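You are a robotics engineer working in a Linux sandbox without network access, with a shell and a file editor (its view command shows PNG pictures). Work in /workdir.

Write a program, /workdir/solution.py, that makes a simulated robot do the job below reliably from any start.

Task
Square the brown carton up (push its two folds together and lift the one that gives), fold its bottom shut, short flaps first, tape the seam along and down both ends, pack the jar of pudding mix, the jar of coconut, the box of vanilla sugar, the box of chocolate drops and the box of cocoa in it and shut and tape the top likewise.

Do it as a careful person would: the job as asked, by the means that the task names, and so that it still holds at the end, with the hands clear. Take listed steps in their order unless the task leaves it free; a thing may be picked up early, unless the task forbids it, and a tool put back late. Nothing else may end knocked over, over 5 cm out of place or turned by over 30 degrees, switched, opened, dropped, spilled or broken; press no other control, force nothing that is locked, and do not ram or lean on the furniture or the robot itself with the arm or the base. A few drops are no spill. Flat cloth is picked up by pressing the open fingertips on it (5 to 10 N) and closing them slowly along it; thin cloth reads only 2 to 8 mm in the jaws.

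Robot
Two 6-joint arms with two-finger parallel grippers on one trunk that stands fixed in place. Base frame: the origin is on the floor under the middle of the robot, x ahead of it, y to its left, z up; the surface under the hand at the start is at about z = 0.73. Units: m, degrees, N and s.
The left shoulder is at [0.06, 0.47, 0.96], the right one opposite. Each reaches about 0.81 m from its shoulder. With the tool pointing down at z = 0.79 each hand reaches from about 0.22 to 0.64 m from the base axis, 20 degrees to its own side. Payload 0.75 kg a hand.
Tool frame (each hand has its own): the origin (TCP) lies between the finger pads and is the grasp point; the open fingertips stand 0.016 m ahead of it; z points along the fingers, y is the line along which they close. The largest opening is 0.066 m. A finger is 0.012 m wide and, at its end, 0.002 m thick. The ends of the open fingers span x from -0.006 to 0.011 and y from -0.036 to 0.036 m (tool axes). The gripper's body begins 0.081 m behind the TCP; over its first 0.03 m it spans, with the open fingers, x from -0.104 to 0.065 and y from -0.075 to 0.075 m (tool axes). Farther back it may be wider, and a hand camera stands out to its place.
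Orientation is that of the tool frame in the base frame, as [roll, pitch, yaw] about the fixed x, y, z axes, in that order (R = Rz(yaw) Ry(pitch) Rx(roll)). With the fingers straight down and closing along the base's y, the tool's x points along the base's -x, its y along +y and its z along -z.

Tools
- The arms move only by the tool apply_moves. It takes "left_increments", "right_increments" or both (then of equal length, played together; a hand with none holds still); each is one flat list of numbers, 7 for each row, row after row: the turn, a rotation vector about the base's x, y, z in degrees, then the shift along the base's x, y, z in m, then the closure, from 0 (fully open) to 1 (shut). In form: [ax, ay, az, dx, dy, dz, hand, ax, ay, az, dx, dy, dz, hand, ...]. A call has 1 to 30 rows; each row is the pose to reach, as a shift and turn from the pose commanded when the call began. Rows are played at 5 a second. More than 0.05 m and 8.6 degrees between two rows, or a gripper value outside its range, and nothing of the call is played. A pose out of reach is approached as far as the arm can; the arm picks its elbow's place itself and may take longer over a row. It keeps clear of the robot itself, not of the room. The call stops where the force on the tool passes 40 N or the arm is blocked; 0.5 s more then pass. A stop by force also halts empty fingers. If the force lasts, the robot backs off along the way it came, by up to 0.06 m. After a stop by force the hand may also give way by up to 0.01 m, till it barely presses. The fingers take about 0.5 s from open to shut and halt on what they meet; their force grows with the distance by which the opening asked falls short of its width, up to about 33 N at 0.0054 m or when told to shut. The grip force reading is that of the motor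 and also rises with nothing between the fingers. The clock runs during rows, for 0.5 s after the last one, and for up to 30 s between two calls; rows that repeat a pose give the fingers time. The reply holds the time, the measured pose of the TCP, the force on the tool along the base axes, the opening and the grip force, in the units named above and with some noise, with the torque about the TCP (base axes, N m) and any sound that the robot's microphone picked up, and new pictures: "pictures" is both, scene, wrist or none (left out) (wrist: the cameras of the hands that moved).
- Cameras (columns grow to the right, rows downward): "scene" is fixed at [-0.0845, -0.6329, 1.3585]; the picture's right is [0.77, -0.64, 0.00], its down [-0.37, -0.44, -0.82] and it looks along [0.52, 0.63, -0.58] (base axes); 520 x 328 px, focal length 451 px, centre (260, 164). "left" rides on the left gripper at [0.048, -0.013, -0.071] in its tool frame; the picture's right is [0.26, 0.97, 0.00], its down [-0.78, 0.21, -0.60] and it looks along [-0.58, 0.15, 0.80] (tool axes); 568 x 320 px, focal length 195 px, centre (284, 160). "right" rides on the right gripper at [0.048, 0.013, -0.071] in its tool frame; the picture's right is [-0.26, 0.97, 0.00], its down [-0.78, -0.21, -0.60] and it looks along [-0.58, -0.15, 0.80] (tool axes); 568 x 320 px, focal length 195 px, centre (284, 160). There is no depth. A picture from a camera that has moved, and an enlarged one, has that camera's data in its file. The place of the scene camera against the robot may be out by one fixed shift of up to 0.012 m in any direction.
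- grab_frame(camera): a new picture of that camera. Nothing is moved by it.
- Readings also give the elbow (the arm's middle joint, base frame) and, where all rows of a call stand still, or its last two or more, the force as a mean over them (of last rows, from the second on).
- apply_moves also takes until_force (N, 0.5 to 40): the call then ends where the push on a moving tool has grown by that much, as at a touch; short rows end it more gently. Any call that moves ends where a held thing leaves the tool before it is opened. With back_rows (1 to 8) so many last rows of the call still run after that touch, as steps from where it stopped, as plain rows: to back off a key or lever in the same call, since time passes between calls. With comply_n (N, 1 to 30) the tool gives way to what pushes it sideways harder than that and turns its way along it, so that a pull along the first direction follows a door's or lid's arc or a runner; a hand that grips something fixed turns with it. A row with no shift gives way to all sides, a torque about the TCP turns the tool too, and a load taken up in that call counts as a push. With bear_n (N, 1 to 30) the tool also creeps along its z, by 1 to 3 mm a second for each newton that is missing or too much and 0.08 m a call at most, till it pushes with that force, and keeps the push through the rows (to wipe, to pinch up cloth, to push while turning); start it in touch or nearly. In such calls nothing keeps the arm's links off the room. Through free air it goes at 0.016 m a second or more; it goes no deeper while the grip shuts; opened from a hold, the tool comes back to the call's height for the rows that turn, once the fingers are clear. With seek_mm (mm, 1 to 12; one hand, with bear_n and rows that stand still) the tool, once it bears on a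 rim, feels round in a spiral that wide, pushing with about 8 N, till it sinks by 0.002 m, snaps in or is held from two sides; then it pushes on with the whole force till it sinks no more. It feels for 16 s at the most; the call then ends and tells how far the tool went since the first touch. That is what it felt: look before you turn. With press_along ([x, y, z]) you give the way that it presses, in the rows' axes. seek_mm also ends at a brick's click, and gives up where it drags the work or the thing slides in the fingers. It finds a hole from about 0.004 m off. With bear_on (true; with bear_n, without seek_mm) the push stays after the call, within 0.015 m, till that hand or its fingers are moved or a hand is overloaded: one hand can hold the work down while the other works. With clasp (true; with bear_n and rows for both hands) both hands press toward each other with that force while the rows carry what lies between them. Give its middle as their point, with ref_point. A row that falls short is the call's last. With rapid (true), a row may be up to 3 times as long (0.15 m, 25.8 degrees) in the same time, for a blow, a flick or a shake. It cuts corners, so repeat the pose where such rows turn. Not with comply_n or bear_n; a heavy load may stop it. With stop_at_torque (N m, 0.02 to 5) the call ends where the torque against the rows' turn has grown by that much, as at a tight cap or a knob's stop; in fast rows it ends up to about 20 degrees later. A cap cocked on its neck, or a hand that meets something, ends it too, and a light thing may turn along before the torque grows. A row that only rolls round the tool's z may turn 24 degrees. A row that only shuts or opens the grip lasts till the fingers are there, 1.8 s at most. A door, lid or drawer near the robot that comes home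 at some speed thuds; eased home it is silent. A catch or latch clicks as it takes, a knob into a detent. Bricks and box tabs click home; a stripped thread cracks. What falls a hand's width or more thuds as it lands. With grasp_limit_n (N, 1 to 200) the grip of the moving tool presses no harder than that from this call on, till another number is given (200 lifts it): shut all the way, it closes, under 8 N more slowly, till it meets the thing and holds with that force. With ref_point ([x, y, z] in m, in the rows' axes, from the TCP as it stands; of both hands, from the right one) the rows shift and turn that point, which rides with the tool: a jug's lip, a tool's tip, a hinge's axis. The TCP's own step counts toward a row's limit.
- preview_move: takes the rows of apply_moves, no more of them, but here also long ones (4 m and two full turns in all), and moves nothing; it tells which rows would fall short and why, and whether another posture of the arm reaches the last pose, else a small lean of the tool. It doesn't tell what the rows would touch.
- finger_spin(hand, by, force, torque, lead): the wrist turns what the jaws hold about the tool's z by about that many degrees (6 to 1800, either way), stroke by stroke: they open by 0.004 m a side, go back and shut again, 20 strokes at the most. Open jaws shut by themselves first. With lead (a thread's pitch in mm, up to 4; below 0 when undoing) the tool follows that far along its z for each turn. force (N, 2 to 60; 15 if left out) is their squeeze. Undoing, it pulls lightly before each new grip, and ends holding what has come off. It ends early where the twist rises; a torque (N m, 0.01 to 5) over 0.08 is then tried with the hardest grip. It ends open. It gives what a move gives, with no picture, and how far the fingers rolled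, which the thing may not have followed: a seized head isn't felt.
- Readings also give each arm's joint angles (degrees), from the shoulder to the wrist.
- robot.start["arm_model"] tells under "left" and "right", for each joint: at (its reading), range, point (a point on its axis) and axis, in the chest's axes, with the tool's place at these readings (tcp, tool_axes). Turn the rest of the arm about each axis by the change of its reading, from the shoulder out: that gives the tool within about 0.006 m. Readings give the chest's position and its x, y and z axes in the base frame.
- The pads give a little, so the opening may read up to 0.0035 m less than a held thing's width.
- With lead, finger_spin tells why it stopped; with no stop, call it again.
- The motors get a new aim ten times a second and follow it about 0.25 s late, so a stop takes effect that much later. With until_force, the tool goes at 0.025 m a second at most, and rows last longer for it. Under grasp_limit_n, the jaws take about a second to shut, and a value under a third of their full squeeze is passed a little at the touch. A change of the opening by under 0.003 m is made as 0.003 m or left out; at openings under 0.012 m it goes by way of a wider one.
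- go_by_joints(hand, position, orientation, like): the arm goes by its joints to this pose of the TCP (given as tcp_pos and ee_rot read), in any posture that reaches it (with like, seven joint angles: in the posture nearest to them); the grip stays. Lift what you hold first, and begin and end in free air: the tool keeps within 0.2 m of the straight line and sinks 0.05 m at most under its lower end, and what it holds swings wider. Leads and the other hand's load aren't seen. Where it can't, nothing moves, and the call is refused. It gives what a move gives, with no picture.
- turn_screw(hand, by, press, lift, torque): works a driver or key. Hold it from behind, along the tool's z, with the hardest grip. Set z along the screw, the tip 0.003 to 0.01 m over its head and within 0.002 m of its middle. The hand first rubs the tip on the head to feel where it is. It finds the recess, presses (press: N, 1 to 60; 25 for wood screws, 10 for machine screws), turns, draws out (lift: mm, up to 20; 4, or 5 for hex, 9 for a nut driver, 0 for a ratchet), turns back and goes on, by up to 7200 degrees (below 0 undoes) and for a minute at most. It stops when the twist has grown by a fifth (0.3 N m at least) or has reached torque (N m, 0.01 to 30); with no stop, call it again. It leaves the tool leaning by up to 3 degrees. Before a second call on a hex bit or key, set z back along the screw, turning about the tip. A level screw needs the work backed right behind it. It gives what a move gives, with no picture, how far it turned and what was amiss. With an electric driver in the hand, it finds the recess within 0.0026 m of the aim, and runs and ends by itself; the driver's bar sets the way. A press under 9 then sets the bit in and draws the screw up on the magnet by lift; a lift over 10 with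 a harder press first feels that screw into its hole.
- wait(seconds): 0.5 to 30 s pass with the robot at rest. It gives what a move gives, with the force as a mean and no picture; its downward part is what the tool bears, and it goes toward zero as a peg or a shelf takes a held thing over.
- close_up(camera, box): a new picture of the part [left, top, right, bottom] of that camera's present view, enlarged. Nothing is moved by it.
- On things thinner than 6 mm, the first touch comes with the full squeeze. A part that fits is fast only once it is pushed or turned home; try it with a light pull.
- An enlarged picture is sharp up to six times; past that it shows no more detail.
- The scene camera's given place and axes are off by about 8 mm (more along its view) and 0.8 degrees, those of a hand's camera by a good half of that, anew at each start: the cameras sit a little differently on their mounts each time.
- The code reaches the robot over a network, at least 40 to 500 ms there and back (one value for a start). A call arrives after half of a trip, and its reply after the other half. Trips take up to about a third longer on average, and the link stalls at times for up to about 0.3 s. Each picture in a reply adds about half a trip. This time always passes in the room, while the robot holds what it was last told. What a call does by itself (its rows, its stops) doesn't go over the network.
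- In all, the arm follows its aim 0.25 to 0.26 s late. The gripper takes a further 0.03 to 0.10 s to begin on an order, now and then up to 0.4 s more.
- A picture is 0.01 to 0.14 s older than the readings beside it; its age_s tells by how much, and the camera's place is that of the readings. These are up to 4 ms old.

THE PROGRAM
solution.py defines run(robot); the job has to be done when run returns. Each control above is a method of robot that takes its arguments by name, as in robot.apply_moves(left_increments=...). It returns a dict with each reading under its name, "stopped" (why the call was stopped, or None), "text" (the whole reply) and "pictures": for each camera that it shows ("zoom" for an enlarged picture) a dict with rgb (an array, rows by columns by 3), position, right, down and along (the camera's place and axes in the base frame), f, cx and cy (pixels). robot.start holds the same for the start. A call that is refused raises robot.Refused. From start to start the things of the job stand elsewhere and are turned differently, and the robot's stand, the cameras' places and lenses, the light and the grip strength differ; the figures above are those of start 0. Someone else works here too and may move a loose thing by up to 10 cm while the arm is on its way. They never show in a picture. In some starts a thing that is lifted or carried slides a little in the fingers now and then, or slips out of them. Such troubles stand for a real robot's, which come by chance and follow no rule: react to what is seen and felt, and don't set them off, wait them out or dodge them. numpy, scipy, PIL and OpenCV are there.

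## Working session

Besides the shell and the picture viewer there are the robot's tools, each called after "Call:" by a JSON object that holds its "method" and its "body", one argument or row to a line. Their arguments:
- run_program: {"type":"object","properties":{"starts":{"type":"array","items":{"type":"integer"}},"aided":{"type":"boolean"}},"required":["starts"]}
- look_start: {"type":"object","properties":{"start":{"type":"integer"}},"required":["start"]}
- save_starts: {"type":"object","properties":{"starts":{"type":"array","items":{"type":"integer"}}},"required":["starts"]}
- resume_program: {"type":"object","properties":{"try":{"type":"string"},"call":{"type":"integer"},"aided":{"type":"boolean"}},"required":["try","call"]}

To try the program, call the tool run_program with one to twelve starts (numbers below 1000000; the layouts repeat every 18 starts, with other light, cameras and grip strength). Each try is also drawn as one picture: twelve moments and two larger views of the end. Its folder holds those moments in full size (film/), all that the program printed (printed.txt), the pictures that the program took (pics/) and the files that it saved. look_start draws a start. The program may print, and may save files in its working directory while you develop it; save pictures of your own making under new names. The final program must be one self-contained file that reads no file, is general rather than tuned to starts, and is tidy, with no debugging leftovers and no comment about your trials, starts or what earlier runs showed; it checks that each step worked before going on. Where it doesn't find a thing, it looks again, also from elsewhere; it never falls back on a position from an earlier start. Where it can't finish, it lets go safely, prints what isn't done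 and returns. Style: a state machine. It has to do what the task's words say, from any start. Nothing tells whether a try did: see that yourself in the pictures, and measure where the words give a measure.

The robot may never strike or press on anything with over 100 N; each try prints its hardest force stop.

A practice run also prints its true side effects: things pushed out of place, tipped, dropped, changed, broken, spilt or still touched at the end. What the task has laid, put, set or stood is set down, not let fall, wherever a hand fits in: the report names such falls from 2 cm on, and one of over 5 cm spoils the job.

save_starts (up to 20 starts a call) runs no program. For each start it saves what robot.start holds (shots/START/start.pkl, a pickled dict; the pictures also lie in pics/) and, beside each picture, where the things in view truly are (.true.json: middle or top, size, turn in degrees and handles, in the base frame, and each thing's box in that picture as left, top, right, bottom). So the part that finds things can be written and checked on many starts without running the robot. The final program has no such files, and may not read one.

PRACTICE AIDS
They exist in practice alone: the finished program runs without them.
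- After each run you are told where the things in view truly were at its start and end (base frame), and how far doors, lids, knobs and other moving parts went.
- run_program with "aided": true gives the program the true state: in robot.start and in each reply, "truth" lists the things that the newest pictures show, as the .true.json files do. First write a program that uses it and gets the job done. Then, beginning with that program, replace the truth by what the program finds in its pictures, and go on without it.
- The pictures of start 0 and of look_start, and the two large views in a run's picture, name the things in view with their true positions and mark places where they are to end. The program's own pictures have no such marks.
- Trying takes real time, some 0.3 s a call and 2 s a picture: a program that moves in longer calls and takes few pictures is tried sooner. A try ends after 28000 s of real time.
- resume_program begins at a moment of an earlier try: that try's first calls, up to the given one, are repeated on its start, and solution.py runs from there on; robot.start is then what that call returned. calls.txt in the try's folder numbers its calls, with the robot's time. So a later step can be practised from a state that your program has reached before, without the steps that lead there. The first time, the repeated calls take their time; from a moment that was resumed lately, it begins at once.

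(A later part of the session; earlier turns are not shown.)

```bash
cd /workdir && ls && wc -l src/*.py
```

```text
__pycache__
base.py
build.py
calx.pkl
ck
ck_old
col.py
d19.pkl
dev.py
e1.py
ed.py
exp.py
fake.py
fit.py
hooks.py
kin.py
last.sh
lay.py
lg.sh
log1.pkl
m.png
mont.py
nav.py
off.py
old064.py
old065.py
out.sh
pics
pnp.pkl
rig.py
runs
shots
sm.sh
solution.py
src
src_078
st.py
start0
t1.py
t10.py
t11.py
t12.py
t13.py
t14.py
t15.py
t16.py
t17.py
t18.py
t19.py
t2.py
t20.py
t21.py
t22.py
t23.py
t24.py
t25.py
t26.py
t27.py
t28.py
t29.py
t3.py
t30.py
t31.py
t32.py
t33.py
t34.py
t35.py
t36.py
t37.py
t38.py
t39.py
t4.py
t40.py
t41.py
t42.py
t43.py
t44.py
t45.py
t46.py
t5.py
t50.py
t51.py
t52.py
t53.py
t6.py
t7.py
t8.py
t9.py
tp.py
view
vis.py
zm.py
   267 src/a_geom.py
   266 src/b_rig.py
   551 src/c_vis.py
   975 src/d_job.py
     2 src/z_run.py
  2061 total
```

```bash
cd /workdir && sed -n 1,420p src/d_job.py
```

```text
# ---------------------------------------------------------------- the job

WORK_AREA = (0.1, 0.85, -0.85, 0.75)
EMPTY = 0.015  # an opening under which the fingers have lost what they held
ATTEMPTS = 5
# Where each of the goods goes in the carton (along and across its seam), and the hand's yaw, lean and tilt there.
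SLOTS = {'jar of pudding mix': (-0.075, 0.032, 143, -28, 0), 'jar of coconut': (-0.067, -0.037, 232, -27, -3),
         'box of vanilla sugar': (-0.007, 0.028, 230, 6, -5), 'box of chocolate drops': (0.057, -0.005, 139, 9, -5),
         'box of cocoa': (0.005, -0.035, 230, -3, 3)}
# Where the job goes on after trouble, if not in the same state.
AFTER_TROUBLE = {'tell_jars': 'clear', 'pry': 'judge_opening', 'squeeze': 'judge_opening', 'stand': 'judge_rest',
                 'tip_over': 'judge_rest', 'hold_shut': 'stow_gun', 'tape': 'stow_gun'}
STEPS = ('squaring the carton up', 'shutting the bottom', 'taping the bottom', *('packing the ' + name for name in SLOTS),
         'shutting the top', 'taping the top')


class Grasp(NamedTuple):
    """A way to take a thing: the hand's goal in the thing's frame, and how askew the hand comes at it."""
    hand: str
    goal: Goal
    askew: np.ndarray = np.eye(3)
    cost: float = 0

    def holding(self, p, R, back=0., width=None):
        """The hand's goal when it holds the thing at that pose, or is drawn back from it."""
        axes = R @ self.goal.R
        return Goal(p + R @ self.goal.p - axes[:, 2] * back, axes, self.goal.width if width is None else width)

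    def taking(self, place, back=0., width=None):
        pivot, R = self.goal.p + self.goal.R @ FINGERTIP / 2, Rz(place[2])
        return self.holding(on_table(*place[:2]) + R @ (pivot - self.askew @ pivot), R @ self.askew, back, width)


GUN_GRASP = Grasp(RIGHT, Goal(np.array([-0.047, -0.0176, 0.024]), Ry(-53) @ DOWN @ Rz(180), 0.05))
ROLLER, ROLLER_RADIUS = np.array([0.141, -0.05, 0.029]), 0.0125


class Roller:
    """Guides the tape gun by its roller: x along the carton's seam, z up from its top."""

    def __init__(self, rig, carton):
        self.rig, self.axes, self.origin = rig, carton.axes, carton.at(0, 0, carton.hinge + CARD / 2)
        self.trim = np.zeros(3)
        rig.arm[RIGHT].lever = (ROLLER - GUN_GRASP.goal.p) @ GUN_GRASP.goal.R

    def at(self):
        p, R = self.rig.pose(RIGHT)
        return (p + R @ self.rig.arm[RIGHT].lever - self.origin) @ self.axes

    def goal(self, x, z, pitch, push=(0, 0)):
        gun = self.axes @ Rz(180) @ Ry(pitch) @ Rx(90)
        point = self.origin + self.axes @ (self.trim + [x, 0, z])
        return GUN_GRASP.holding(point - gun @ ROLLER, gun, width=0)._replace(push=self.axes @ [push[0], 0, push[1]])

    def to(self, x, z, pitch, push=(0, 0)):
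        """Moves, learns how far the arm trails where it doesn't press, and tells what was heard."""
        self.rig.heard = ''
        self.rig.go({RIGHT: self.goal(x, z, pitch, push)}, step=0.01, spin=3)
        self.trim += 0.6 * np.clip([x, 0, z] - self.at(), -0.01, 0.01) * np.equal([push[0], 0, push[1]], 0)
        note('roll', [x, z], pitch, self.at(), self.trim, np.round(push, 1), self.rig.opening(RIGHT), self.rig.heard, look=False)
        return self.rig.heard

    def lay(self, inward, level, stations, pitch, force):
        """Rolls through stations on a face, and counts how often tape is heard to rip off the roll."""
        places = [(level, station) if inward[0] else (station, level) for station in stations]
        return sum(self.to(*place, pitch, np.multiply(inward, force)).count('rip') for place in places)


class Job:
    """The state machine. Each state is a method that returns the name of the next one."""

    def __init__(self, robot):
        self.rig = Rig(robot)
        self.sight = Sight(self.rig)
        self.goods, self.gun = goods(), tape_gun()
        self.carton = self.unturned = self.gun_home = None
        self.holding, self.tries, self.done, self.views, self.strips = {}, {}, set(), [], 0
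        self.state = self.resume = 'survey'

    def run(self):
        while self.state:
            self.step()

    def step(self):
        state = self.state
        try:
            self.state = getattr(self, state)()
        except Defeat as defeat:
            print(f'giving up: {defeat}')
            self.state = 'finish'
        except Exception as trouble:
            print(f'{state}: {trouble}')
            faulted(trouble)
            if state != 'recover':
                self.resume = AFTER_TROUBLE.get(state, state)
            self.state = 'recover' if self.tried(state) <= ATTEMPTS * (1 + (state in ('clear', 'recover'))) else 'finish'

    def tried(self, name):
        """Counts one more try of something at this stage of the job."""
        stage = name, len(self.done)
        self.tries[stage] = self.tries.get(stage, 0) + 1
        return self.tries[stage]

    def count(self, name, most=ATTEMPTS):
        if self.tried(name) > most:
            raise Defeat(f'{name} has failed {most} times')

    def end(self):
        """The end of the carton that is being shut."""
        return 'bottom' if self.carton.rest == 'bottom up' else 'top'

    def recover(self):
        """Gets both hands clear after trouble, and sets down any of the goods that they hold."""
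        rig, lost = self.rig, {}
        for hand in (RIGHT, LEFT):
            if hand in self.holding and rig.opening(hand) < EMPTY:
                lost[hand] = self.let_go(hand, OPEN)
                lost[hand].place = np.r_[rig.pose(hand)[0][:2], lost[hand].place[2]]
            self.back_off(hand)
        for hand in HANDS:
            rig.anchor(hand)
        for hand, thing in lost.items():
            self.search(thing, hand)
        for hand, (thing, _) in list(self.holding.items()):
            if thing is not self.gun:
                self.put_aside(hand)
        return self.resume

    def back_off(self, hand):
        """Draws a hand out of whatever it is in."""
        rig, arm = self.rig, self.rig.arm[hand]
        if norm(rig.pose(hand)[0] - arm.p) > 0.03:
            arm.adopt(rig.reading)
        if hand not in self.holding and 0.0015 < rig.opening(hand) < 0.01:
            rig.grip(hand, 0.04)
        for stage in range(5):
            if rig.room(hand, arm.q) > (0.015 if stage else 0.05):
                break
            ways = [Z, unit(Z + unit(SHOULDER[hand] - arm.p)), -arm.R[:, 2]]
            if hand not in self.holding and -arm.R[2, 2] < 0.82 and stage == 0:
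                ways.reverse()
            goals = [Goal(arm.p + way * 0.05, arm.R) for way in ways]
            for goal in [goal for goal in goals if margin(joints_for(hand, *goal[:2], arm.q)) > 0][:1]:
                rig.go({hand: goal}, step=0.012)

    def finish(self):
        """Lets go safely, takes the hands clear and tells what is not done."""
        for action in (self.recover, self.retire) if len(self.done) < len(STEPS) else (self.retire,):
            try:
                action()
            except Exception as trouble:
                print(f'finishing: {trouble}')
        undone = [step for step in STEPS if step not in self.done]
        print('Not done: ' + ', '.join(undone) if undone else 'The carton is packed, shut and taped.')

    def retire(self):
        if RIGHT in self.holding and self.holding[RIGHT][0] is self.gun:
            self.stow_gun()
        for hand in HANDS:
            self.stand_by(hand)

    # ------------------------------------------------------------ finding things

    def survey(self):
        """Finds everything on the table, and how far the arms and cameras are out."""
        rig, sight = self.rig, self.sight
        rig.obstacles = {'table top': standing_box(0.5, 0, 0, 0.5, 1, 0.09),
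                         'leaflet': standing_box(0.8, -0.25, 0, 0.22, 0.4, 0.27),
                         'wall': standing_box(0.3, -1, 0, 1, 0.27, 1)}
        for hand in HANDS:
            rig.anchor(hand)
        rig.travel({LEFT: gaze(LEFT, on_table(0.45, 0.3), -10, 65, 0.4),
                    RIGHT: gaze(RIGHT, on_table(0.45, -0.42), 10, 65, 0.4)})
        views = sight.look('scene', *HANDS)
        flat = lying_carton()
        place, = Chart(views, 'brown', 0.005, (0.1, 0.75, -0.7, 0.3)).matches([np.vstack(flat)], range(-48, 49, 4))
        rim = np.array([[x, y, 0.005] for x in np.linspace(-0.125, 0.125, 4) for y in np.linspace(-0.26, 0.11, 5)
                        if abs(x) > 0.12 or abs(y + 0.075) > 0.18])
        extra = {RIGHT: [(0.5, -0.58, -10)], LEFT: [(0.52, 0.08, -45), (0.45, 0.5, 5)]}
        for hand in (RIGHT, LEFT):
            goals = sight.telling_goals(hand, placed([rim], *place[:3])[0], 6)
            for goal in goals + [gaze(hand, on_table(x, y), azimuth, 60, 0.33) for x, y, azimuth in extra[hand]]:
                rig.travel({hand: goal})
                views += sight.look(hand)
        self.carton = Carton('lying', [*sight.calibrate(views, flat, place), 2])
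        self.find_things(views)
        self.choose_places()
        return 'tell_jars'

    def tell_jars(self):
        """The jars are alike but for what is in them: the browner one holds the pudding mix."""
        rig, jars, views = self.rig, self.goods[:2], []
        for jar, swing in itertools.product(jars, (-30, 30)):
            other = rig.arm[RIGHT].balls(rig.arm[RIGHT].q)
            rig.travel({LEFT: self.viewpoint(LEFT, on_table(*jar.place[:2]), 0.2, other, swing, (42, 52, 32))})
            views += self.sight.look(LEFT)
        for jar, own in zip(jars, (views[:2], views[2:])):
            if not self.sees(jar, own[1:]):
                self.search(jar, LEFT)
        note('jars', [brownness(jar, views) * 100 for jar in jars], look=False)
        if brownness(jars[0], views) < brownness(jars[1], views):
            jars[0].place, jars[1].place = jars[1].place, jars[0].place
            rig.obstacles.update({jar.name: jar.box() for jar in jars})
        return 'clear'

    def find_things(self, views):
        x, y = self.carton.origin[:2]
        options = [thing.candidates(views, (0.15, 0.8, y - 0.05, 0.65), 4 if thing.colour == 'yellow' else 1)
                   for thing in self.goods]
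        apart = [fits for fits in itertools.product(*options)
                 if all(norm(a.x[:2] - b.x[:2]) > 0.04 for a, b in itertools.combinations(fits, 2))]
        if not apart:
            raise Trouble('the goods cannot be told apart')
        fits = max(apart, key=lambda fits: sum(found.quality for found in fits))
        fits += (self.gun.candidates(views, (0.15, 0.8, -0.9, y - 0.2), 3)[0],)
        for thing, found in zip(self.goods + [self.gun], fits):
            if found.quality < 0.3:
                raise Trouble(f'the {thing.name} is not to be seen')
            thing.place = found.x
        foot = leaflet().candidates(views, (x + 0.17, 0.95, y - 0.6, y + 0.4), 5)[0].x
        leaning = Rz(foot[2]) @ Ry(LEAFLET_LEAN)
        self.rig.obstacles = {
            'leaflet': Box(on_table(*foot[:2]) + leaning @ [0.05, 0, 0.15], leaning, np.array([0.05, 0.215, 0.16])),
            'wall': standing_box(0.3, self.gun.place[1] - 0.47, 0, 1, 0.3, 1), 'carton': self.carton.box(),
            **{thing.name: thing.box() for thing in self.goods + [self.gun]}}
        self.bare = Chart(views, 'bare', 0, WORK_AREA)

    def choose_places(self):
        """Where the carton is opened, where it is shut and taped, and where it is packed."""
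        bare, behind = self.bare, [self.rig.obstacles['leaflet']]
        ahead, rows = bare.xy[0, :, 0], np.median(bare.share[np.abs(bare.xy[:, 0, 1] + 0.2) < 0.4], axis=0)
        self.edge = ahead[(ahead < 0.34) & (rows < 0.4)].max(initial=0.12)
        y = max(-0.15, self.gun.place[1] + 0.4)

        def free(x, balls):
            return x < 0.405 or box_gap(np.array(balls) + [x, y, TABLE, 0], behind) > 0.015

        far = np.arange(np.clip(self.edge + 0.16, 0.43, 0.47), 0.37, -0.01)
        x = next(x for x in far if free(x, [[0.125, v, 0.005, 0] for v in np.arange(-0.26, 0.12, 0.04)]))
        self.opening_place = np.array([x, y, 0])
        y = min(y, -0.13)
        far = np.arange(np.clip(self.edge + 0.135, 0.41, 0.455), 0.37, -0.01)
        x = next(x for x in far if free(x, [[0.135, 0.01, 0.01, 0], [0.17, -0.1, 0.16, 0.055]]))
        self.folding_place, self.work_place = np.array([x, y, 105]), np.array([x, y, 150])
        x = np.clip(self.edge + 0.13, 0.37, 0.45)
        self.packing_place = np.array([x, SHOULDER[LEFT][1] - np.sqrt(0.54 ** 2 - (x - SHOULDER[LEFT][0]) ** 2), 140])

    def viewpoint(self, hand, target, distance, other, swing=0, dips=(50, 38, 62, 28, 74)):
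        """A goal in free air from which a hand's camera sees a target."""
        for more, aside, dip in itertools.product((0, 0.06, 0.12, 0.2), (0, 20, -20, 40, -40), dips):
            goal = gaze(hand, target, heading(target - SHOULDER[hand]) + swing + aside, dip, distance + more)
            q = joints_for(hand, goal.p, goal.R)
            if easy(q) and q[2] > 40 and self.rig.room(hand, q, other) > 0.04:
                return goal
        raise Trouble(f'the {hand} hand finds no place to look from')

    def inspect(self):
        """Measures the carton with all three cameras, from other places if need be."""
        rig, self.views = self.rig, []
        for distance, swing in ((0.3, 0), (0.38, 25), (0.34, -25)):
            box, goals, other = self.carton.box(), {}, None
            for hand in HANDS:
                goals[hand] = self.viewpoint(hand, box.centre, distance + box.half[2] / 2, other, swing)
                other = rig.arm[hand].balls(joints_for(hand, *goals[hand][:2]), OPEN)
            rig.travel(goals)
            self.views += self.sight.look('scene', *HANDS)
            quality = self.carton.measure(self.views)
            if quality < 0.7 and self.unturned and (other := self.unturned.measure(self.views)) > max(quality, GOOD_FIT):
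                self.carton, quality = self.unturned, other
            if quality > GOOD_FIT:
                rig.obstacles['carton'], self.unturned = self.carton.box(), None
                return self.carton
        raise Trouble('the carton cannot be made out')

    def sees(self, thing, views, reach=0.16):
        """Looks for a thing where it was, then round about."""
        fits = [thing.fit(views, thing.place)]
        if fits[0].quality < 0.6:
            others = [other.place[:2] for other in self.goods if other is not thing and other.place is not None]
            fits += [each for each in thing.candidates(views, around(thing.place, reach + thing.size[0] / 2), 3)
                     if all(norm(each.x[:2] - place) > 0.035 for place in others)]
        fits = [each for each in fits if each.quality > (0.3 if norm((each.x - thing.place)[:2]) < 0.008 else 0.5)]
        if fits:
            x, y, yaw = max(fits, key=lambda each: each.quality).x
            turned = wrap(yaw - thing.place[2], len(thing.yaws) * thing.yaws.step) if thing.turns else 0
            thing.place = np.array([x, y, thing.place[2] + turned])
            self.rig.obstacles[thing.name] = thing.box()
        return bool(fits)

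    def search(self, thing, hand):
        """Looks for a thing from farther off and from other sides."""
        rig, views = self.rig, self.sight.look('scene')
        for swing in (0, 35, -35):
            other = rig.arm[OTHER[hand]].balls(rig.arm[OTHER[hand]].q)
            rig.travel({hand: self.viewpoint(hand, on_table(*thing.place[:2]), 0.3, other, swing, (65, 50, 40))})
            views += self.sight.look(hand)
            if len(views) > 2 and self.sees(thing, views, 0.25):
                return
        raise Trouble(f'the {thing.name} is not to be seen')

    # ------------------------------------------------------------ handling the goods

    def grasps(self, thing, hand, leans=(0, 12, -12, 25, -25, 38, -38), awkward=False):
        """The ways in which a hand can take one of the goods, the best first."""
        length, width, height = thing.size
        lines, tilts = (0, 180), (0,)
        if awkward:
            lines, tilts, leans = lines + (90, 270) * (length < 0.055), (0, 10, -10, 20, -20), leans + (50, -50, 60, -60)
        lines = itertools.product(lines, (0, 12, -12, 24, -24), tilts) if thing.turns else [(a, 0, 0) for a in range(0, 360, 20)]
        middle, found = Z * (height - (0.02 if height < 0.05 else 0.024)), []
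        for (line, skew, tilt), lean in itertools.product(lines, leans):
            R, opening = Rz(line) @ Ry(lean) @ DOWN, min(OPEN, width + 0.022 + (abs(skew) + abs(tilt)) / 2000)
            grasp = Grasp(hand, tips(middle + R[:, 2] * abs(lean) / 6000, R, opening), Rz(line + skew) @ Rx(tilt) @ Rz(-line))
            path = [grasp.taking(thing.place, back) for back in (0.07, 0.03, 0)]
            room, spare = self.rig.rate(hand, path + [shifted(path[-1], Z * 0.07)], ignore=[thing.name])
            if room > 0.002 and spare > 8:
                q = joints_for(hand, *path[-1][:2])
                cost = (abs(lean) + abs(skew) * 1.5 + abs(tilt) * 2 + abs(q[5]) / 8 + abs(q[3]) / 4
                        + max(0, 25 - spare) * 2 + max(0, 0.014 - room) * 4000 + max(0, 20 - q[4]) + line % 180 * thing.turns / 6)
                found.append(grasp._replace(cost=cost))
        return sorted(found, key=lambda grasp: grasp.cost)

    def pick(self, thing, choose):
        """Takes a thing by the first grasp that choose() gives, after a last look from just over it."""
        rig = self.rig
        for _ in range(4):
            grasp, was = first(choose(), f'the {thing.name} cannot be grasped'), thing.place
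            hand = grasp.hand
            rig.travel({hand: grasp.taking(was, 0.07, OPEN)}, settle=1)
            if not self.sees(thing, self.sight.look(hand)):
                self.search(thing, hand)
            elif norm(thing.place[:2] - was[:2]) < 0.012 and abs(thing.place[2] - was[2]) < 10:
                break
        else:
            raise Trouble(f'the {thing.name} does not stay where it is')
        rig.go({hand: grasp.taking(thing.place, 0.035)}, step=0.015, settle=1)
        rig.go({hand: grasp.taking(thing.place)}, step=0.012)
        if norm(rig.pose(hand)[0] - rig.arm[hand].p) > 0.012 or abs(rig.grip(hand, 0) - thing.waist) > 0.009:
            rig.grip(hand, OPEN)
            raise Trouble(f'the {thing.name} is not in the fingers')
        off = (rig.pose(hand)[0] - rig.arm[hand].p) @ rig.arm[hand].R * [1, 0, 1]
        note('grip', rig.opening(hand), off, look=False)
        lift = 0.07 + abs(grasp.askew[2, 0]) * thing.size[0] / 2
        grasp = grasp._replace(goal=shifted(grasp.goal, grasp.goal.R @ off))
        del rig.obstacles[thing.name]
        rig.arm[hand].load = moved(thing.balls, -grasp.goal.p @ grasp.goal.R, grasp.goal.R.T)
        self.holding[hand] = thing, grasp
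        if thing is self.gun and self.gun_home is None:
            self.gun_home = thing.place
        rig.go(rig.by(hand, Z * lift), step=0.015)
        self.check_hold(hand)
        return grasp

    def check_hold(self, hand):
        if self.rig.opening(hand) < EMPTY:
            raise Trouble(f'the {self.holding[hand][0].name} has slipped from the fingers')

    def let_go(self, hand, width):
        self.rig.arm[hand].load, self.rig.arm[hand].lever = np.zeros((0, 4)), np.zeros(3)
        thing, _ = self.holding.pop(hand)
        self.rig.grip(hand, width)
        return thing

    def in_the_way(self, thing):
        x, y = thing.place[:2]
        return y < self.packing_place[1] + 0.23 or norm(thing.place[:2] - SHOULDER[LEFT][:2]) > 0.56

    def free_spots(self, thing, hand):
        """Bare spots for a thing: out of the way, or, from the right hand, within the left one's reach."""
        others = [box for name, box in self.rig.obstacles.items() if name != thing.name]
        spots = []
        for x, y in itertools.product(np.arange(self.edge + 0.05, 0.6, 0.02), np.arange(-0.1, 0.68, 0.02)):
            reach = norm([x, y] - SHOULDER[LEFT][:2])
            suits = (0.27 < reach < 0.52 and y > self.packing_place[1] + 0.26) if hand == LEFT else (
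                reach < 0.64 and norm([x, y] - SHOULDER[RIGHT][:2]) < 0.66)
            if suits:
                gap = box_gap(np.array([[x, y, TABLE + 0.01, 0.04]]), others)
                if gap > 0.01 and (hand == RIGHT or self.bare.around(x, y, 0.045).mean() > 0.8):
                    spots.append((y * 0.3 + abs(reach - 0.42) * 0.5 + max(0, 0.045 - gap) * 8, x, y))
        return [spot[1:] for spot in sorted(spots)]

    def clear(self):
        """Puts one of the goods aside that stand where the carton is to be worked on."""
        waiting = [thing for thing in self.goods if self.in_the_way(thing)]
        if not waiting:
            return 'position'
        self.move_aside(sorted(waiting, key=lambda thing: norm(thing.place[:2] - SHOULDER[LEFT][:2])))
        return 'clear'

    def move_aside(self, things):
        """Moves the first of the things that can be grasped; if none can, the first one is drawn nearer."""
        for awkward, hand, thing in itertools.product((False, True), HANDS, things):
            if self.grasps(thing, hand, awkward=awkward):
                self.stand_by(OTHER[hand])
                self.pick(thing, lambda: self.grasps(thing, hand) or self.grasps(thing, hand, awkward=True))
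                return self.put_aside(hand)
        self.draw_nearer(things[0])

    def draw_nearer(self, thing):
        """Slides a thing over the table, under two fingertips."""
        rig, plans = self.rig, []
        self.count('drawing nearer')
        self.search(thing, LEFT)
        top = on_table(*thing.place[:2]) + Z * thing.size[2]
        for hand, dip, aside, roll in itertools.product(HANDS, (65, 55, 45, 35), range(-60, 61, 20), (0, 180)):
            R = tool(heading(top - SHOULDER[hand]), dip, roll)
            way = Rz(heading(SHOULDER[hand] - top) + aside) @ X
            path = [tips(top + way * (far - 0.006) + Z * z, R, 0.02, -Z * force) for far, z, force in
                    ((0, 0.05, 0), (0, 0.015, 0), (0, 0, 4), (0.04, 0, 4), (0.08, 0, 4), (0.08, 0.05, 0))]
            room, spare = rig.rate(hand, path, ignore=[thing.name])
            track = np.vstack([moved(thing.balls, top * [1, 1, 0] + Z * TABLE + way * far, Rz(thing.place[2])) for far in (0.04, 0.08)])
            room = min(room, box_gap(track, [box for name, box in rig.obstacles.items() if name != thing.name]))
            plans.append((min(room, 0.015) * 2000 + min(spare, 15) + dip / 10 - abs(aside) / 10 + 5 * (hand == LEFT), hand, way, path))
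        _, hand, way, path = max(plans, key=lambda plan: plan[0])
        self.stand_by(OTHER[hand])
        rig.travel({hand: path[0]}, settle=1)
        rig.go(*[{hand: goal} for goal in path[1:]], step=0.008)
        thing.place = thing.place + way * 0.08
        self.search(thing, hand)
```

```bash
cd /workdir && sed -n 420,700p src/d_job.py
```

```text
    def put_aside(self, hand):
        """Sets what a hand holds down on a free spot."""
        rig, (thing, grasp) = self.rig, self.holding[hand]
        held_yaw = heading(rig.arm[hand].R @ grasp.goal.R.T @ X)
        for (x, y), more in itertools.product(self.free_spots(thing, hand), (0, 30, -30, 60, -60)):
            yaw = held_yaw + heading([x, y] - SHOULDER[hand][:2]) - heading(rig.arm[hand].p - SHOULDER[hand]) + more
            down = grasp.holding(on_table(x, y), Rz(yaw), width=0)
            away = grasp.holding(on_table(x, y), Rz(yaw), 0.07)
            room, spare = rig.rate(hand, [shifted(down, Z * 0.06), shifted(down, Z * 0.015)._replace(width=OPEN), away])
            if room > 0.012 and spare > 12:
                break
        else:
            raise Trouble(f'there is no room for the {thing.name}')
        rig.travel({hand: shifted(down, Z * 0.06)}, settle=1)
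        self.check_hold(hand)
        rig.go({hand: shifted(down, Z * 0.01)}, step=0.015)
        rig.go({hand: shifted(down, -Z * 0.002)}, step=0.006)
        thing.place = np.array([x, y, yaw])
        rig.obstacles[thing.name] = thing.box()
        self.let_go(hand, grasp.goal.width)
        rig.go({hand: away}, step=0.02)

    def stand_by(self, hand):
        """Takes a hand back to its own side."""
        p = SHOULDER[hand] + [0.28, 0.03 * MIRROR[hand], 0.03]
        if norm(self.rig.arm[hand].p - p) > 0.16:
            self.rig.travel({hand: Goal(p, tool(0, 80))})

    # ------------------------------------------------------------ squaring the carton up

    def position(self):
        """Slides the flat carton, under two fingertips, to where both hands have room."""
        rig, carton = self.rig, self.inspect()
        error = self.opening_place - carton.numbers[:3]
        if norm(error[:2]) < 0.015 and abs(error[2]) < 4:
            return 'pry'
        self.count('sliding the carton')
        self.stand_by(LEFT)

        detour = max(0, 0.003 * abs(error[2]) - norm(error[:2]) / 2)

        def press(part, height, force=0):
            """The carton turns with the fingers only while it slides, so a short way is made longer."""
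            x, y, yaw = carton.numbers[:3] + error * part + Y * detour * (1 - abs(2 * part - 1))
            return {RIGHT: tips(on_table(x, y) + Rz(yaw) @ [0, -0.09, height], Rz(yaw) @ DOWN, OPEN, -Z * force)}

        rig.travel(press(0, 0.04), settle=1)
        for height in (0.012, 0.008, 0.004, 0):
            rig.go(press(0, height), step=0.008)
            top = rig.tip(RIGHT)[2] - TABLE
            if top > height + 0.0035:
                break
        rig.go(*[press(part, top, 12) for part in (0, 0.25, 0.5, 0.75, 1)], step=0.006, spin=2)
        note('slid', top, look=False)
        rig.go(press(1, 0.02), press(1, 0.07))
        carton.numbers[:3] = self.opening_place
        rig.obstacles['carton'] = carton.box()
        return 'position'

    def pry(self):
        """One fingertip pins the lower layer by the strip of flap that it shows; another lifts the right fold."""
        rig, carton = self.rig, self.carton
        at, v = carton.at, carton.axes[:, 1]
        lifting = frame(v * cos(52) - Z * sin(52), v)

        def pin(x, z, force=0):
            return {LEFT: tips(at(x, -0.005, z) + pinning[:, 0] * 0.005, pinning, 0, -Z * force)}

        def wedge(y, z):
            return {RIGHT: finger(at(-0.11, y, z), lifting)}

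        def lift(angle, under=0.018):
            return wedge(-0.11 - WIDTH * cos(angle) + under, WIDTH * sin(angle) - 0.008)

        for dip, lean, most in ((48, 6, 47), (52, 7, 46), (56, 8, 44)):
            pinning = Rz(22) @ frame(-v * cos(dip) - Z * sin(dip), v) @ Ry(-lean)
            if rig.rate(LEFT, [pin(-0.134, z)[LEFT] for z in (0.05, 0)])[1] > 10:
                break
        rig.travel({**pin(-0.134, 0.05), **wedge(-0.277, 0.05)})
        rig.go({**pin(-0.134, 0.012), **wedge(-0.277, 0.012)}, settle=1)
        rig.go({**pin(-0.134, -0.003), **wedge(-0.277, -0.002)}, step=0.005)
        table, ground = rig.tip(LEFT)[2] - TABLE, (rig.tip(RIGHT) - lifting[:, 1] * OPEN / 2)[2] - TABLE
        rig.go(pin(-0.133, table + 0.011), pin(-0.13, table + 0.006), step=0.004, settle=3)
        note('over', (rig.tip(LEFT) - pinning[:, 0] * 0.005 - carton.origin) @ carton.axes - Z * table, ground, look=False)
        rig.go(pin(-0.1205, table + 0.006), step=0.004)
        rig.go(pin(-0.121, table + 0.003, 20), rows=3)
        note('pin', (rig.tip(LEFT) - pinning[:, 0] * 0.005 - carton.origin) @ carton.axes - Z * table)
        if rig.tip(LEFT)[2] < TABLE + table + 0.006:
            rig.go(wedge(-0.252, ground), lift(10, 0.012), lift(20), lift(30), lift(40), lift(most, 0.014), step=0.006)
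            note('lifted')
            rig.wait(4)
            rig.go(lift(40, 0.01), lift(30, 0), lift(22, -0.025), step=0.01)
        rig.go(wedge(-0.29, 0.1), step=0.02)
        rig.go(pin(-0.128, 0.012), pin(-0.14, 0.06), step=0.012)
        carton.numbers[3] = 12
        rig.obstacles['carton'] = carton.box()
        return 'judge_opening'

    def judge_opening(self):
        """Goes on when the carton is square, or, after three squeezes, so nearly that its flaps will square it."""
        opened = self.inspect().numbers[3]
        if opened > (85 if self.tries.get(('squeezing', 0), 0) < 3 else 78):
            self.done.add('squaring the carton up')
            return 'stand'
        self.count('prying' if opened < 7 else 'squeezing')
        return 'position' if opened < 7 else 'squeeze'

    def squeeze(self):
        """Pushes the two folds together, on past square, and holds them there, since they spring back."""
        rig, carton = self.rig, self.carton
        opened, v = carton.numbers[3], carton.axes[:, 1]

        def stop(y, z):
            return {LEFT: tips(carton.at(0, y, z), frame(-v * cos(52) - Z * sin(52), v))}

        def astride(angle, inward=0., lower=0.):
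            y = -0.11 - WIDTH * cos(angle) - CARD * sin(angle) + 0.02 / np.tan(np.radians(max(angle, 72)))
            return {RIGHT: finger(carton.at(0, y + inward, WIDTH * sin(angle) - 0.013 - lower),
                                  frame(v * cos(72) - Z * sin(72), v))}

        def both(angle):
            return {**stop(*np.array([0.111, -0.003]) + np.multiply([0.06, 0.04], np.interp(angle, [92, 110], [0, 1]))),
                    **astride(angle, np.interp(angle, [15, 30, 90, 110], [0.005, 0.012, 0.006, 0]),
                              np.interp(angle, [60, 90], [0, 0.014]))}

        rig.travel({**stop(0.13, 0.06), **astride(opened, -0.022, -0.06)}, settle=1)
        rig.go({**stop(0.125, 0.002), **astride(opened, -0.022)}, step=0.015)
        rig.go(both(opened), step=0.006)
        rig.go(*map(both, np.arange(opened + 3, 122, 3)))
        for angle in range(123, 136, 2):
            rig.go(both(angle))
            note('bend', angle, rig.tip(RIGHT)[2] - TABLE)
            if norm(rig.reading['right_wrist_force']) > 29 or rig.pose(RIGHT)[0][2] > rig.arm[RIGHT].p[2] + 0.0115:
                break
        rig.wait(24)
        rig.go(*[astride(angle, 0, 0.005) for angle in range(131, 85, -4)], astride(80, 0, -0.01), astride(78, 0, -0.05))
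        carton.numbers[3] = 91
        rig.obstacles['carton'] = carton.box()
        return 'judge_opening'

    def stand(self):
        """Takes the lying carton by the upper flap of its open end, and stands it with that end up."""
        rig, carton = self.rig, self.carton
        if carton.rest == 'lying':
            stood, across, foot = Carton('bottom up', [*self.folding_place, 0, 0, 0, 0, 0]), 90, 0.1255
            crease = np.array([-0.0505, -WIDTH * cos(carton.numbers[3]), WIDTH + 1.5 * CARD])
        else:
            stood, across, foot = Carton('upright', [*self.packing_place, 0, 0, 0, 0, 0]), 180, 0.0525
            crease = np.array([-0.047, 0, LENGTH + 1.5 * CARD])
        middle = (crease + Z * CARD / 2) * [0, 0.5, 0.5]

        def carry(tilt, width=0., back=0., lift=None):
            axes = Rz(carton.yaw + wrap(stood.yaw - across - carton.yaw) * tilt / 90) @ Ry(tilt)
            flap, start = Ry(np.interp(tilt, [0, 30], [bend, 0])), carton.at(*middle)
            centre = start + (stood.origin - start) * tilt / 90
            lift = np.interp(tilt, [0, 45, 75, 90], [0.012, 0.04, 0.04, 0.02]) if lift is None else lift
            centre[2] = TABLE + foot * sin(tilt) + middle[2] * cos(tilt) + lift
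            R = flap @ frame(Rz(azimuth) @ X, side)
            return tips(centre + axes @ (crease - middle + flap @ [-0.04, 0, 0] - R[:, 2] * back), axes @ R, width)

        plans = []
        for hand, azimuth, side, bend in itertools.product(HANDS, range(-30, 31, 15), (-Z, Z), (8, 18)):
            path = ([carry(0, 0.045, 0.055, 0.03), carry(0, 0.045, 0.055, 0), carry(0, 0.045, 0, 0)]
                    + [carry(tilt) for tilt in range(5, 91, 5)] + [carry(90, lift=-0.001), carry(90, 0.04, 0.045, 0)])
            room, spare = rig.rate(hand, path, ignore=['carton'])
            plans.append((min(room, 0.015) * 1000 + min(spare, 25) - abs(azimuth) / 10 - bend / 10, hand, path, azimuth, side[2], bend))
        note('best', *np.array(max(plans, key=lambda plan: plan[0]), object)[[0, 1, 3, 4, 5]], look=False)
        _, hand, path = max(plans, key=lambda plan: plan[0])[:3]
        keys = [{hand: goal} for goal in path]
        self.stand_by(OTHER[hand])
        rig.travel(keys[0])
        rig.go(keys[1], settle=1)
        rig.go(keys[2], step=0.015)
        self.pinch(hand)
        self.turning_into(stood)
        rig.go(*keys[3:-2])
        note('hanging')
        rig.go(keys[-2], step=0.005)
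        rig.grip(hand, 0.04)
        rig.go(keys[-1], step=0.015)
        return 'judge_rest'

    def pinch(self, hand):
        if not 0.0012 < self.rig.grip(hand, 0) < 0.01:
            raise Trouble(f'the {hand} hand has not got the flap')

    def turning_into(self, carton):
        self.carton, self.unturned = carton, self.carton
        self.rig.obstacles['carton'] = carton.box()

    def judge_rest(self):
        """Tells whether the carton has been turned or rests as before, and what comes next."""
        rest = self.inspect().rest
        self.count(f'turning the carton from {rest}')
        if rest == 'bottom up':
            return 'tip_over' if 'taping the bottom' in self.done else 'fold_shorts'
        return {'lying': 'judge_opening', 'on its side': 'stand', 'upright': 'splay'}[rest]

    # ------------------------------------------------------------ shutting an end

    def shift(self, place):
        """Takes the standing carton to a place by one of its long flaps; False if it is there already."""
        rig, carton = self.rig, self.inspect()
        error = place - carton.numbers[:3]
        if norm(error[:2]) < 0.018 and abs(error[2]) < 6:
            return False
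        self.count('shifting the carton', 8)

        def carry(part, lift, width=0., back=0.):
            there = Carton(carton.rest, [*(carton.numbers[:3] + error * part), *carton.numbers[3:]])
            R = there.axes @ Rx(carton.angle(out) * out[1]) @ Ry(lean) @ Rz(roll) @ DOWN
            return tips(there.on_flap(out, carton.angle(out), 0.04) + Z * lift - R[:, 2] * back, R, width)

        plans = []
        for hand, out, roll, lean in itertools.product(HANDS, (Y, -Y), (0, 180), (0, 15, -15, 30, -30)):
            path = ([carry(0, 0, 0.05, 0.055), carry(0, 0, 0.05)] + [carry(part, 0.006) for part in np.linspace(0, 1, 6)]
                    + [carry(1, -0.002), carry(1, 0, 0.045, 0.055)])
            room, spare = rig.rate(hand, path, ignore=['carton'])
            plans.append((min(room, 0.02) * 1000 + min(spare, 25) - abs(lean) / 5, hand, path))
        merit, hand, path = max(plans, key=lambda plan: plan[0])
        note('merit', merit, hand, look=False)
        self.stand_by(OTHER[hand])
        rig.travel({hand: path[0]}, settle=1)
        rig.go({hand: path[1]}, step=0.015)
        self.pinch(hand)
        rig.go(*[{hand: goal} for goal in path[2:-1]], step=0.012, spin=4)
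        rig.grip(hand, 0.045)
        rig.go({hand: path[-1]}, step=0.02)
        carton.numbers[:3] = place
        rig.obstacles['carton'] = carton.box()
        return True

    def fold_shorts(self):
        """Creases both short flaps well past level, so that they spring back to just over it."""
        if self.shift(self.folding_place):
            return 'fold_shorts'
        rig, carton = self.rig, self.carton
        most = 130 if carton.rest == 'bottom up' else 112

        def press(angle, force=0, rise=0.):
            goals = {}
            for hand, out, roll in ((LEFT, X, -45), (RIGHT, -X, 45)):
                R = tool(heading(carton.axes @ -out), np.interp(angle, [0, 130], [50, 65]), roll)
                goals[hand] = tips(carton.on_flap(out, angle, 0.052, 0.004) + Z * rise, R, 0,
                                   -force * carton.flap_axes(out, angle)[1])
            return goals

        rig.travel(press(-28, 0, 0.05))
        rig.go(press(-28), settle=1)
        rig.go(*[press(angle, np.interp(angle, [0, 25], [0, 5])) for angle in np.linspace(-20, most, 19)])
        note('creased')
        rig.wait(12)
        rig.go(*[press(angle) for angle in (most - 10, 100, 85, 70, 55)], press(40, 0, 0.04))
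        note('rest')
        carton.numbers[4:6] = most * 0.6
        return 'fold_longs'

    def fold_longs(self):
        """The right hand keeps both short flaps down till the first long flap lies over them."""
        if self.shift(self.work_place):
            return 'fold_longs'
        rig, carton = self.rig, self.carton
        if min(carton.numbers[6:]) > 30:
            return 'fetch_gun'
        if min(carton.numbers[4:6]) < 52:
            self.count('folding the short flaps')
            return 'fold_shorts'
        t, n, _ = carton.axes.T
        rest = 78 if carton.rest == 'bottom up' else 68
        depth = (LENGTH / 2 - FLAP * sin(rest) - 0.0308) / FINGER_TAPER

        def between(angle, width=None, rise=0., force=0):
            """The right fingers wedged between the edges of the short flaps."""
            wedged = 2 * (LENGTH / 2 - FLAP * sin(angle) - FINGER_TAPER * depth + 0.0022)
            point = carton.at(0, 0.042, carton.hinge - CARD + FLAP * cos(angle) - depth + rise)
            return {RIGHT: tips(point, carton.axes @ Rz(87) @ DOWN, width or wedged, -Z * force)}

        def bent(out, angle):
            return np.clip((angle - carton.angle(out)) / 40, 0, 1)
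```

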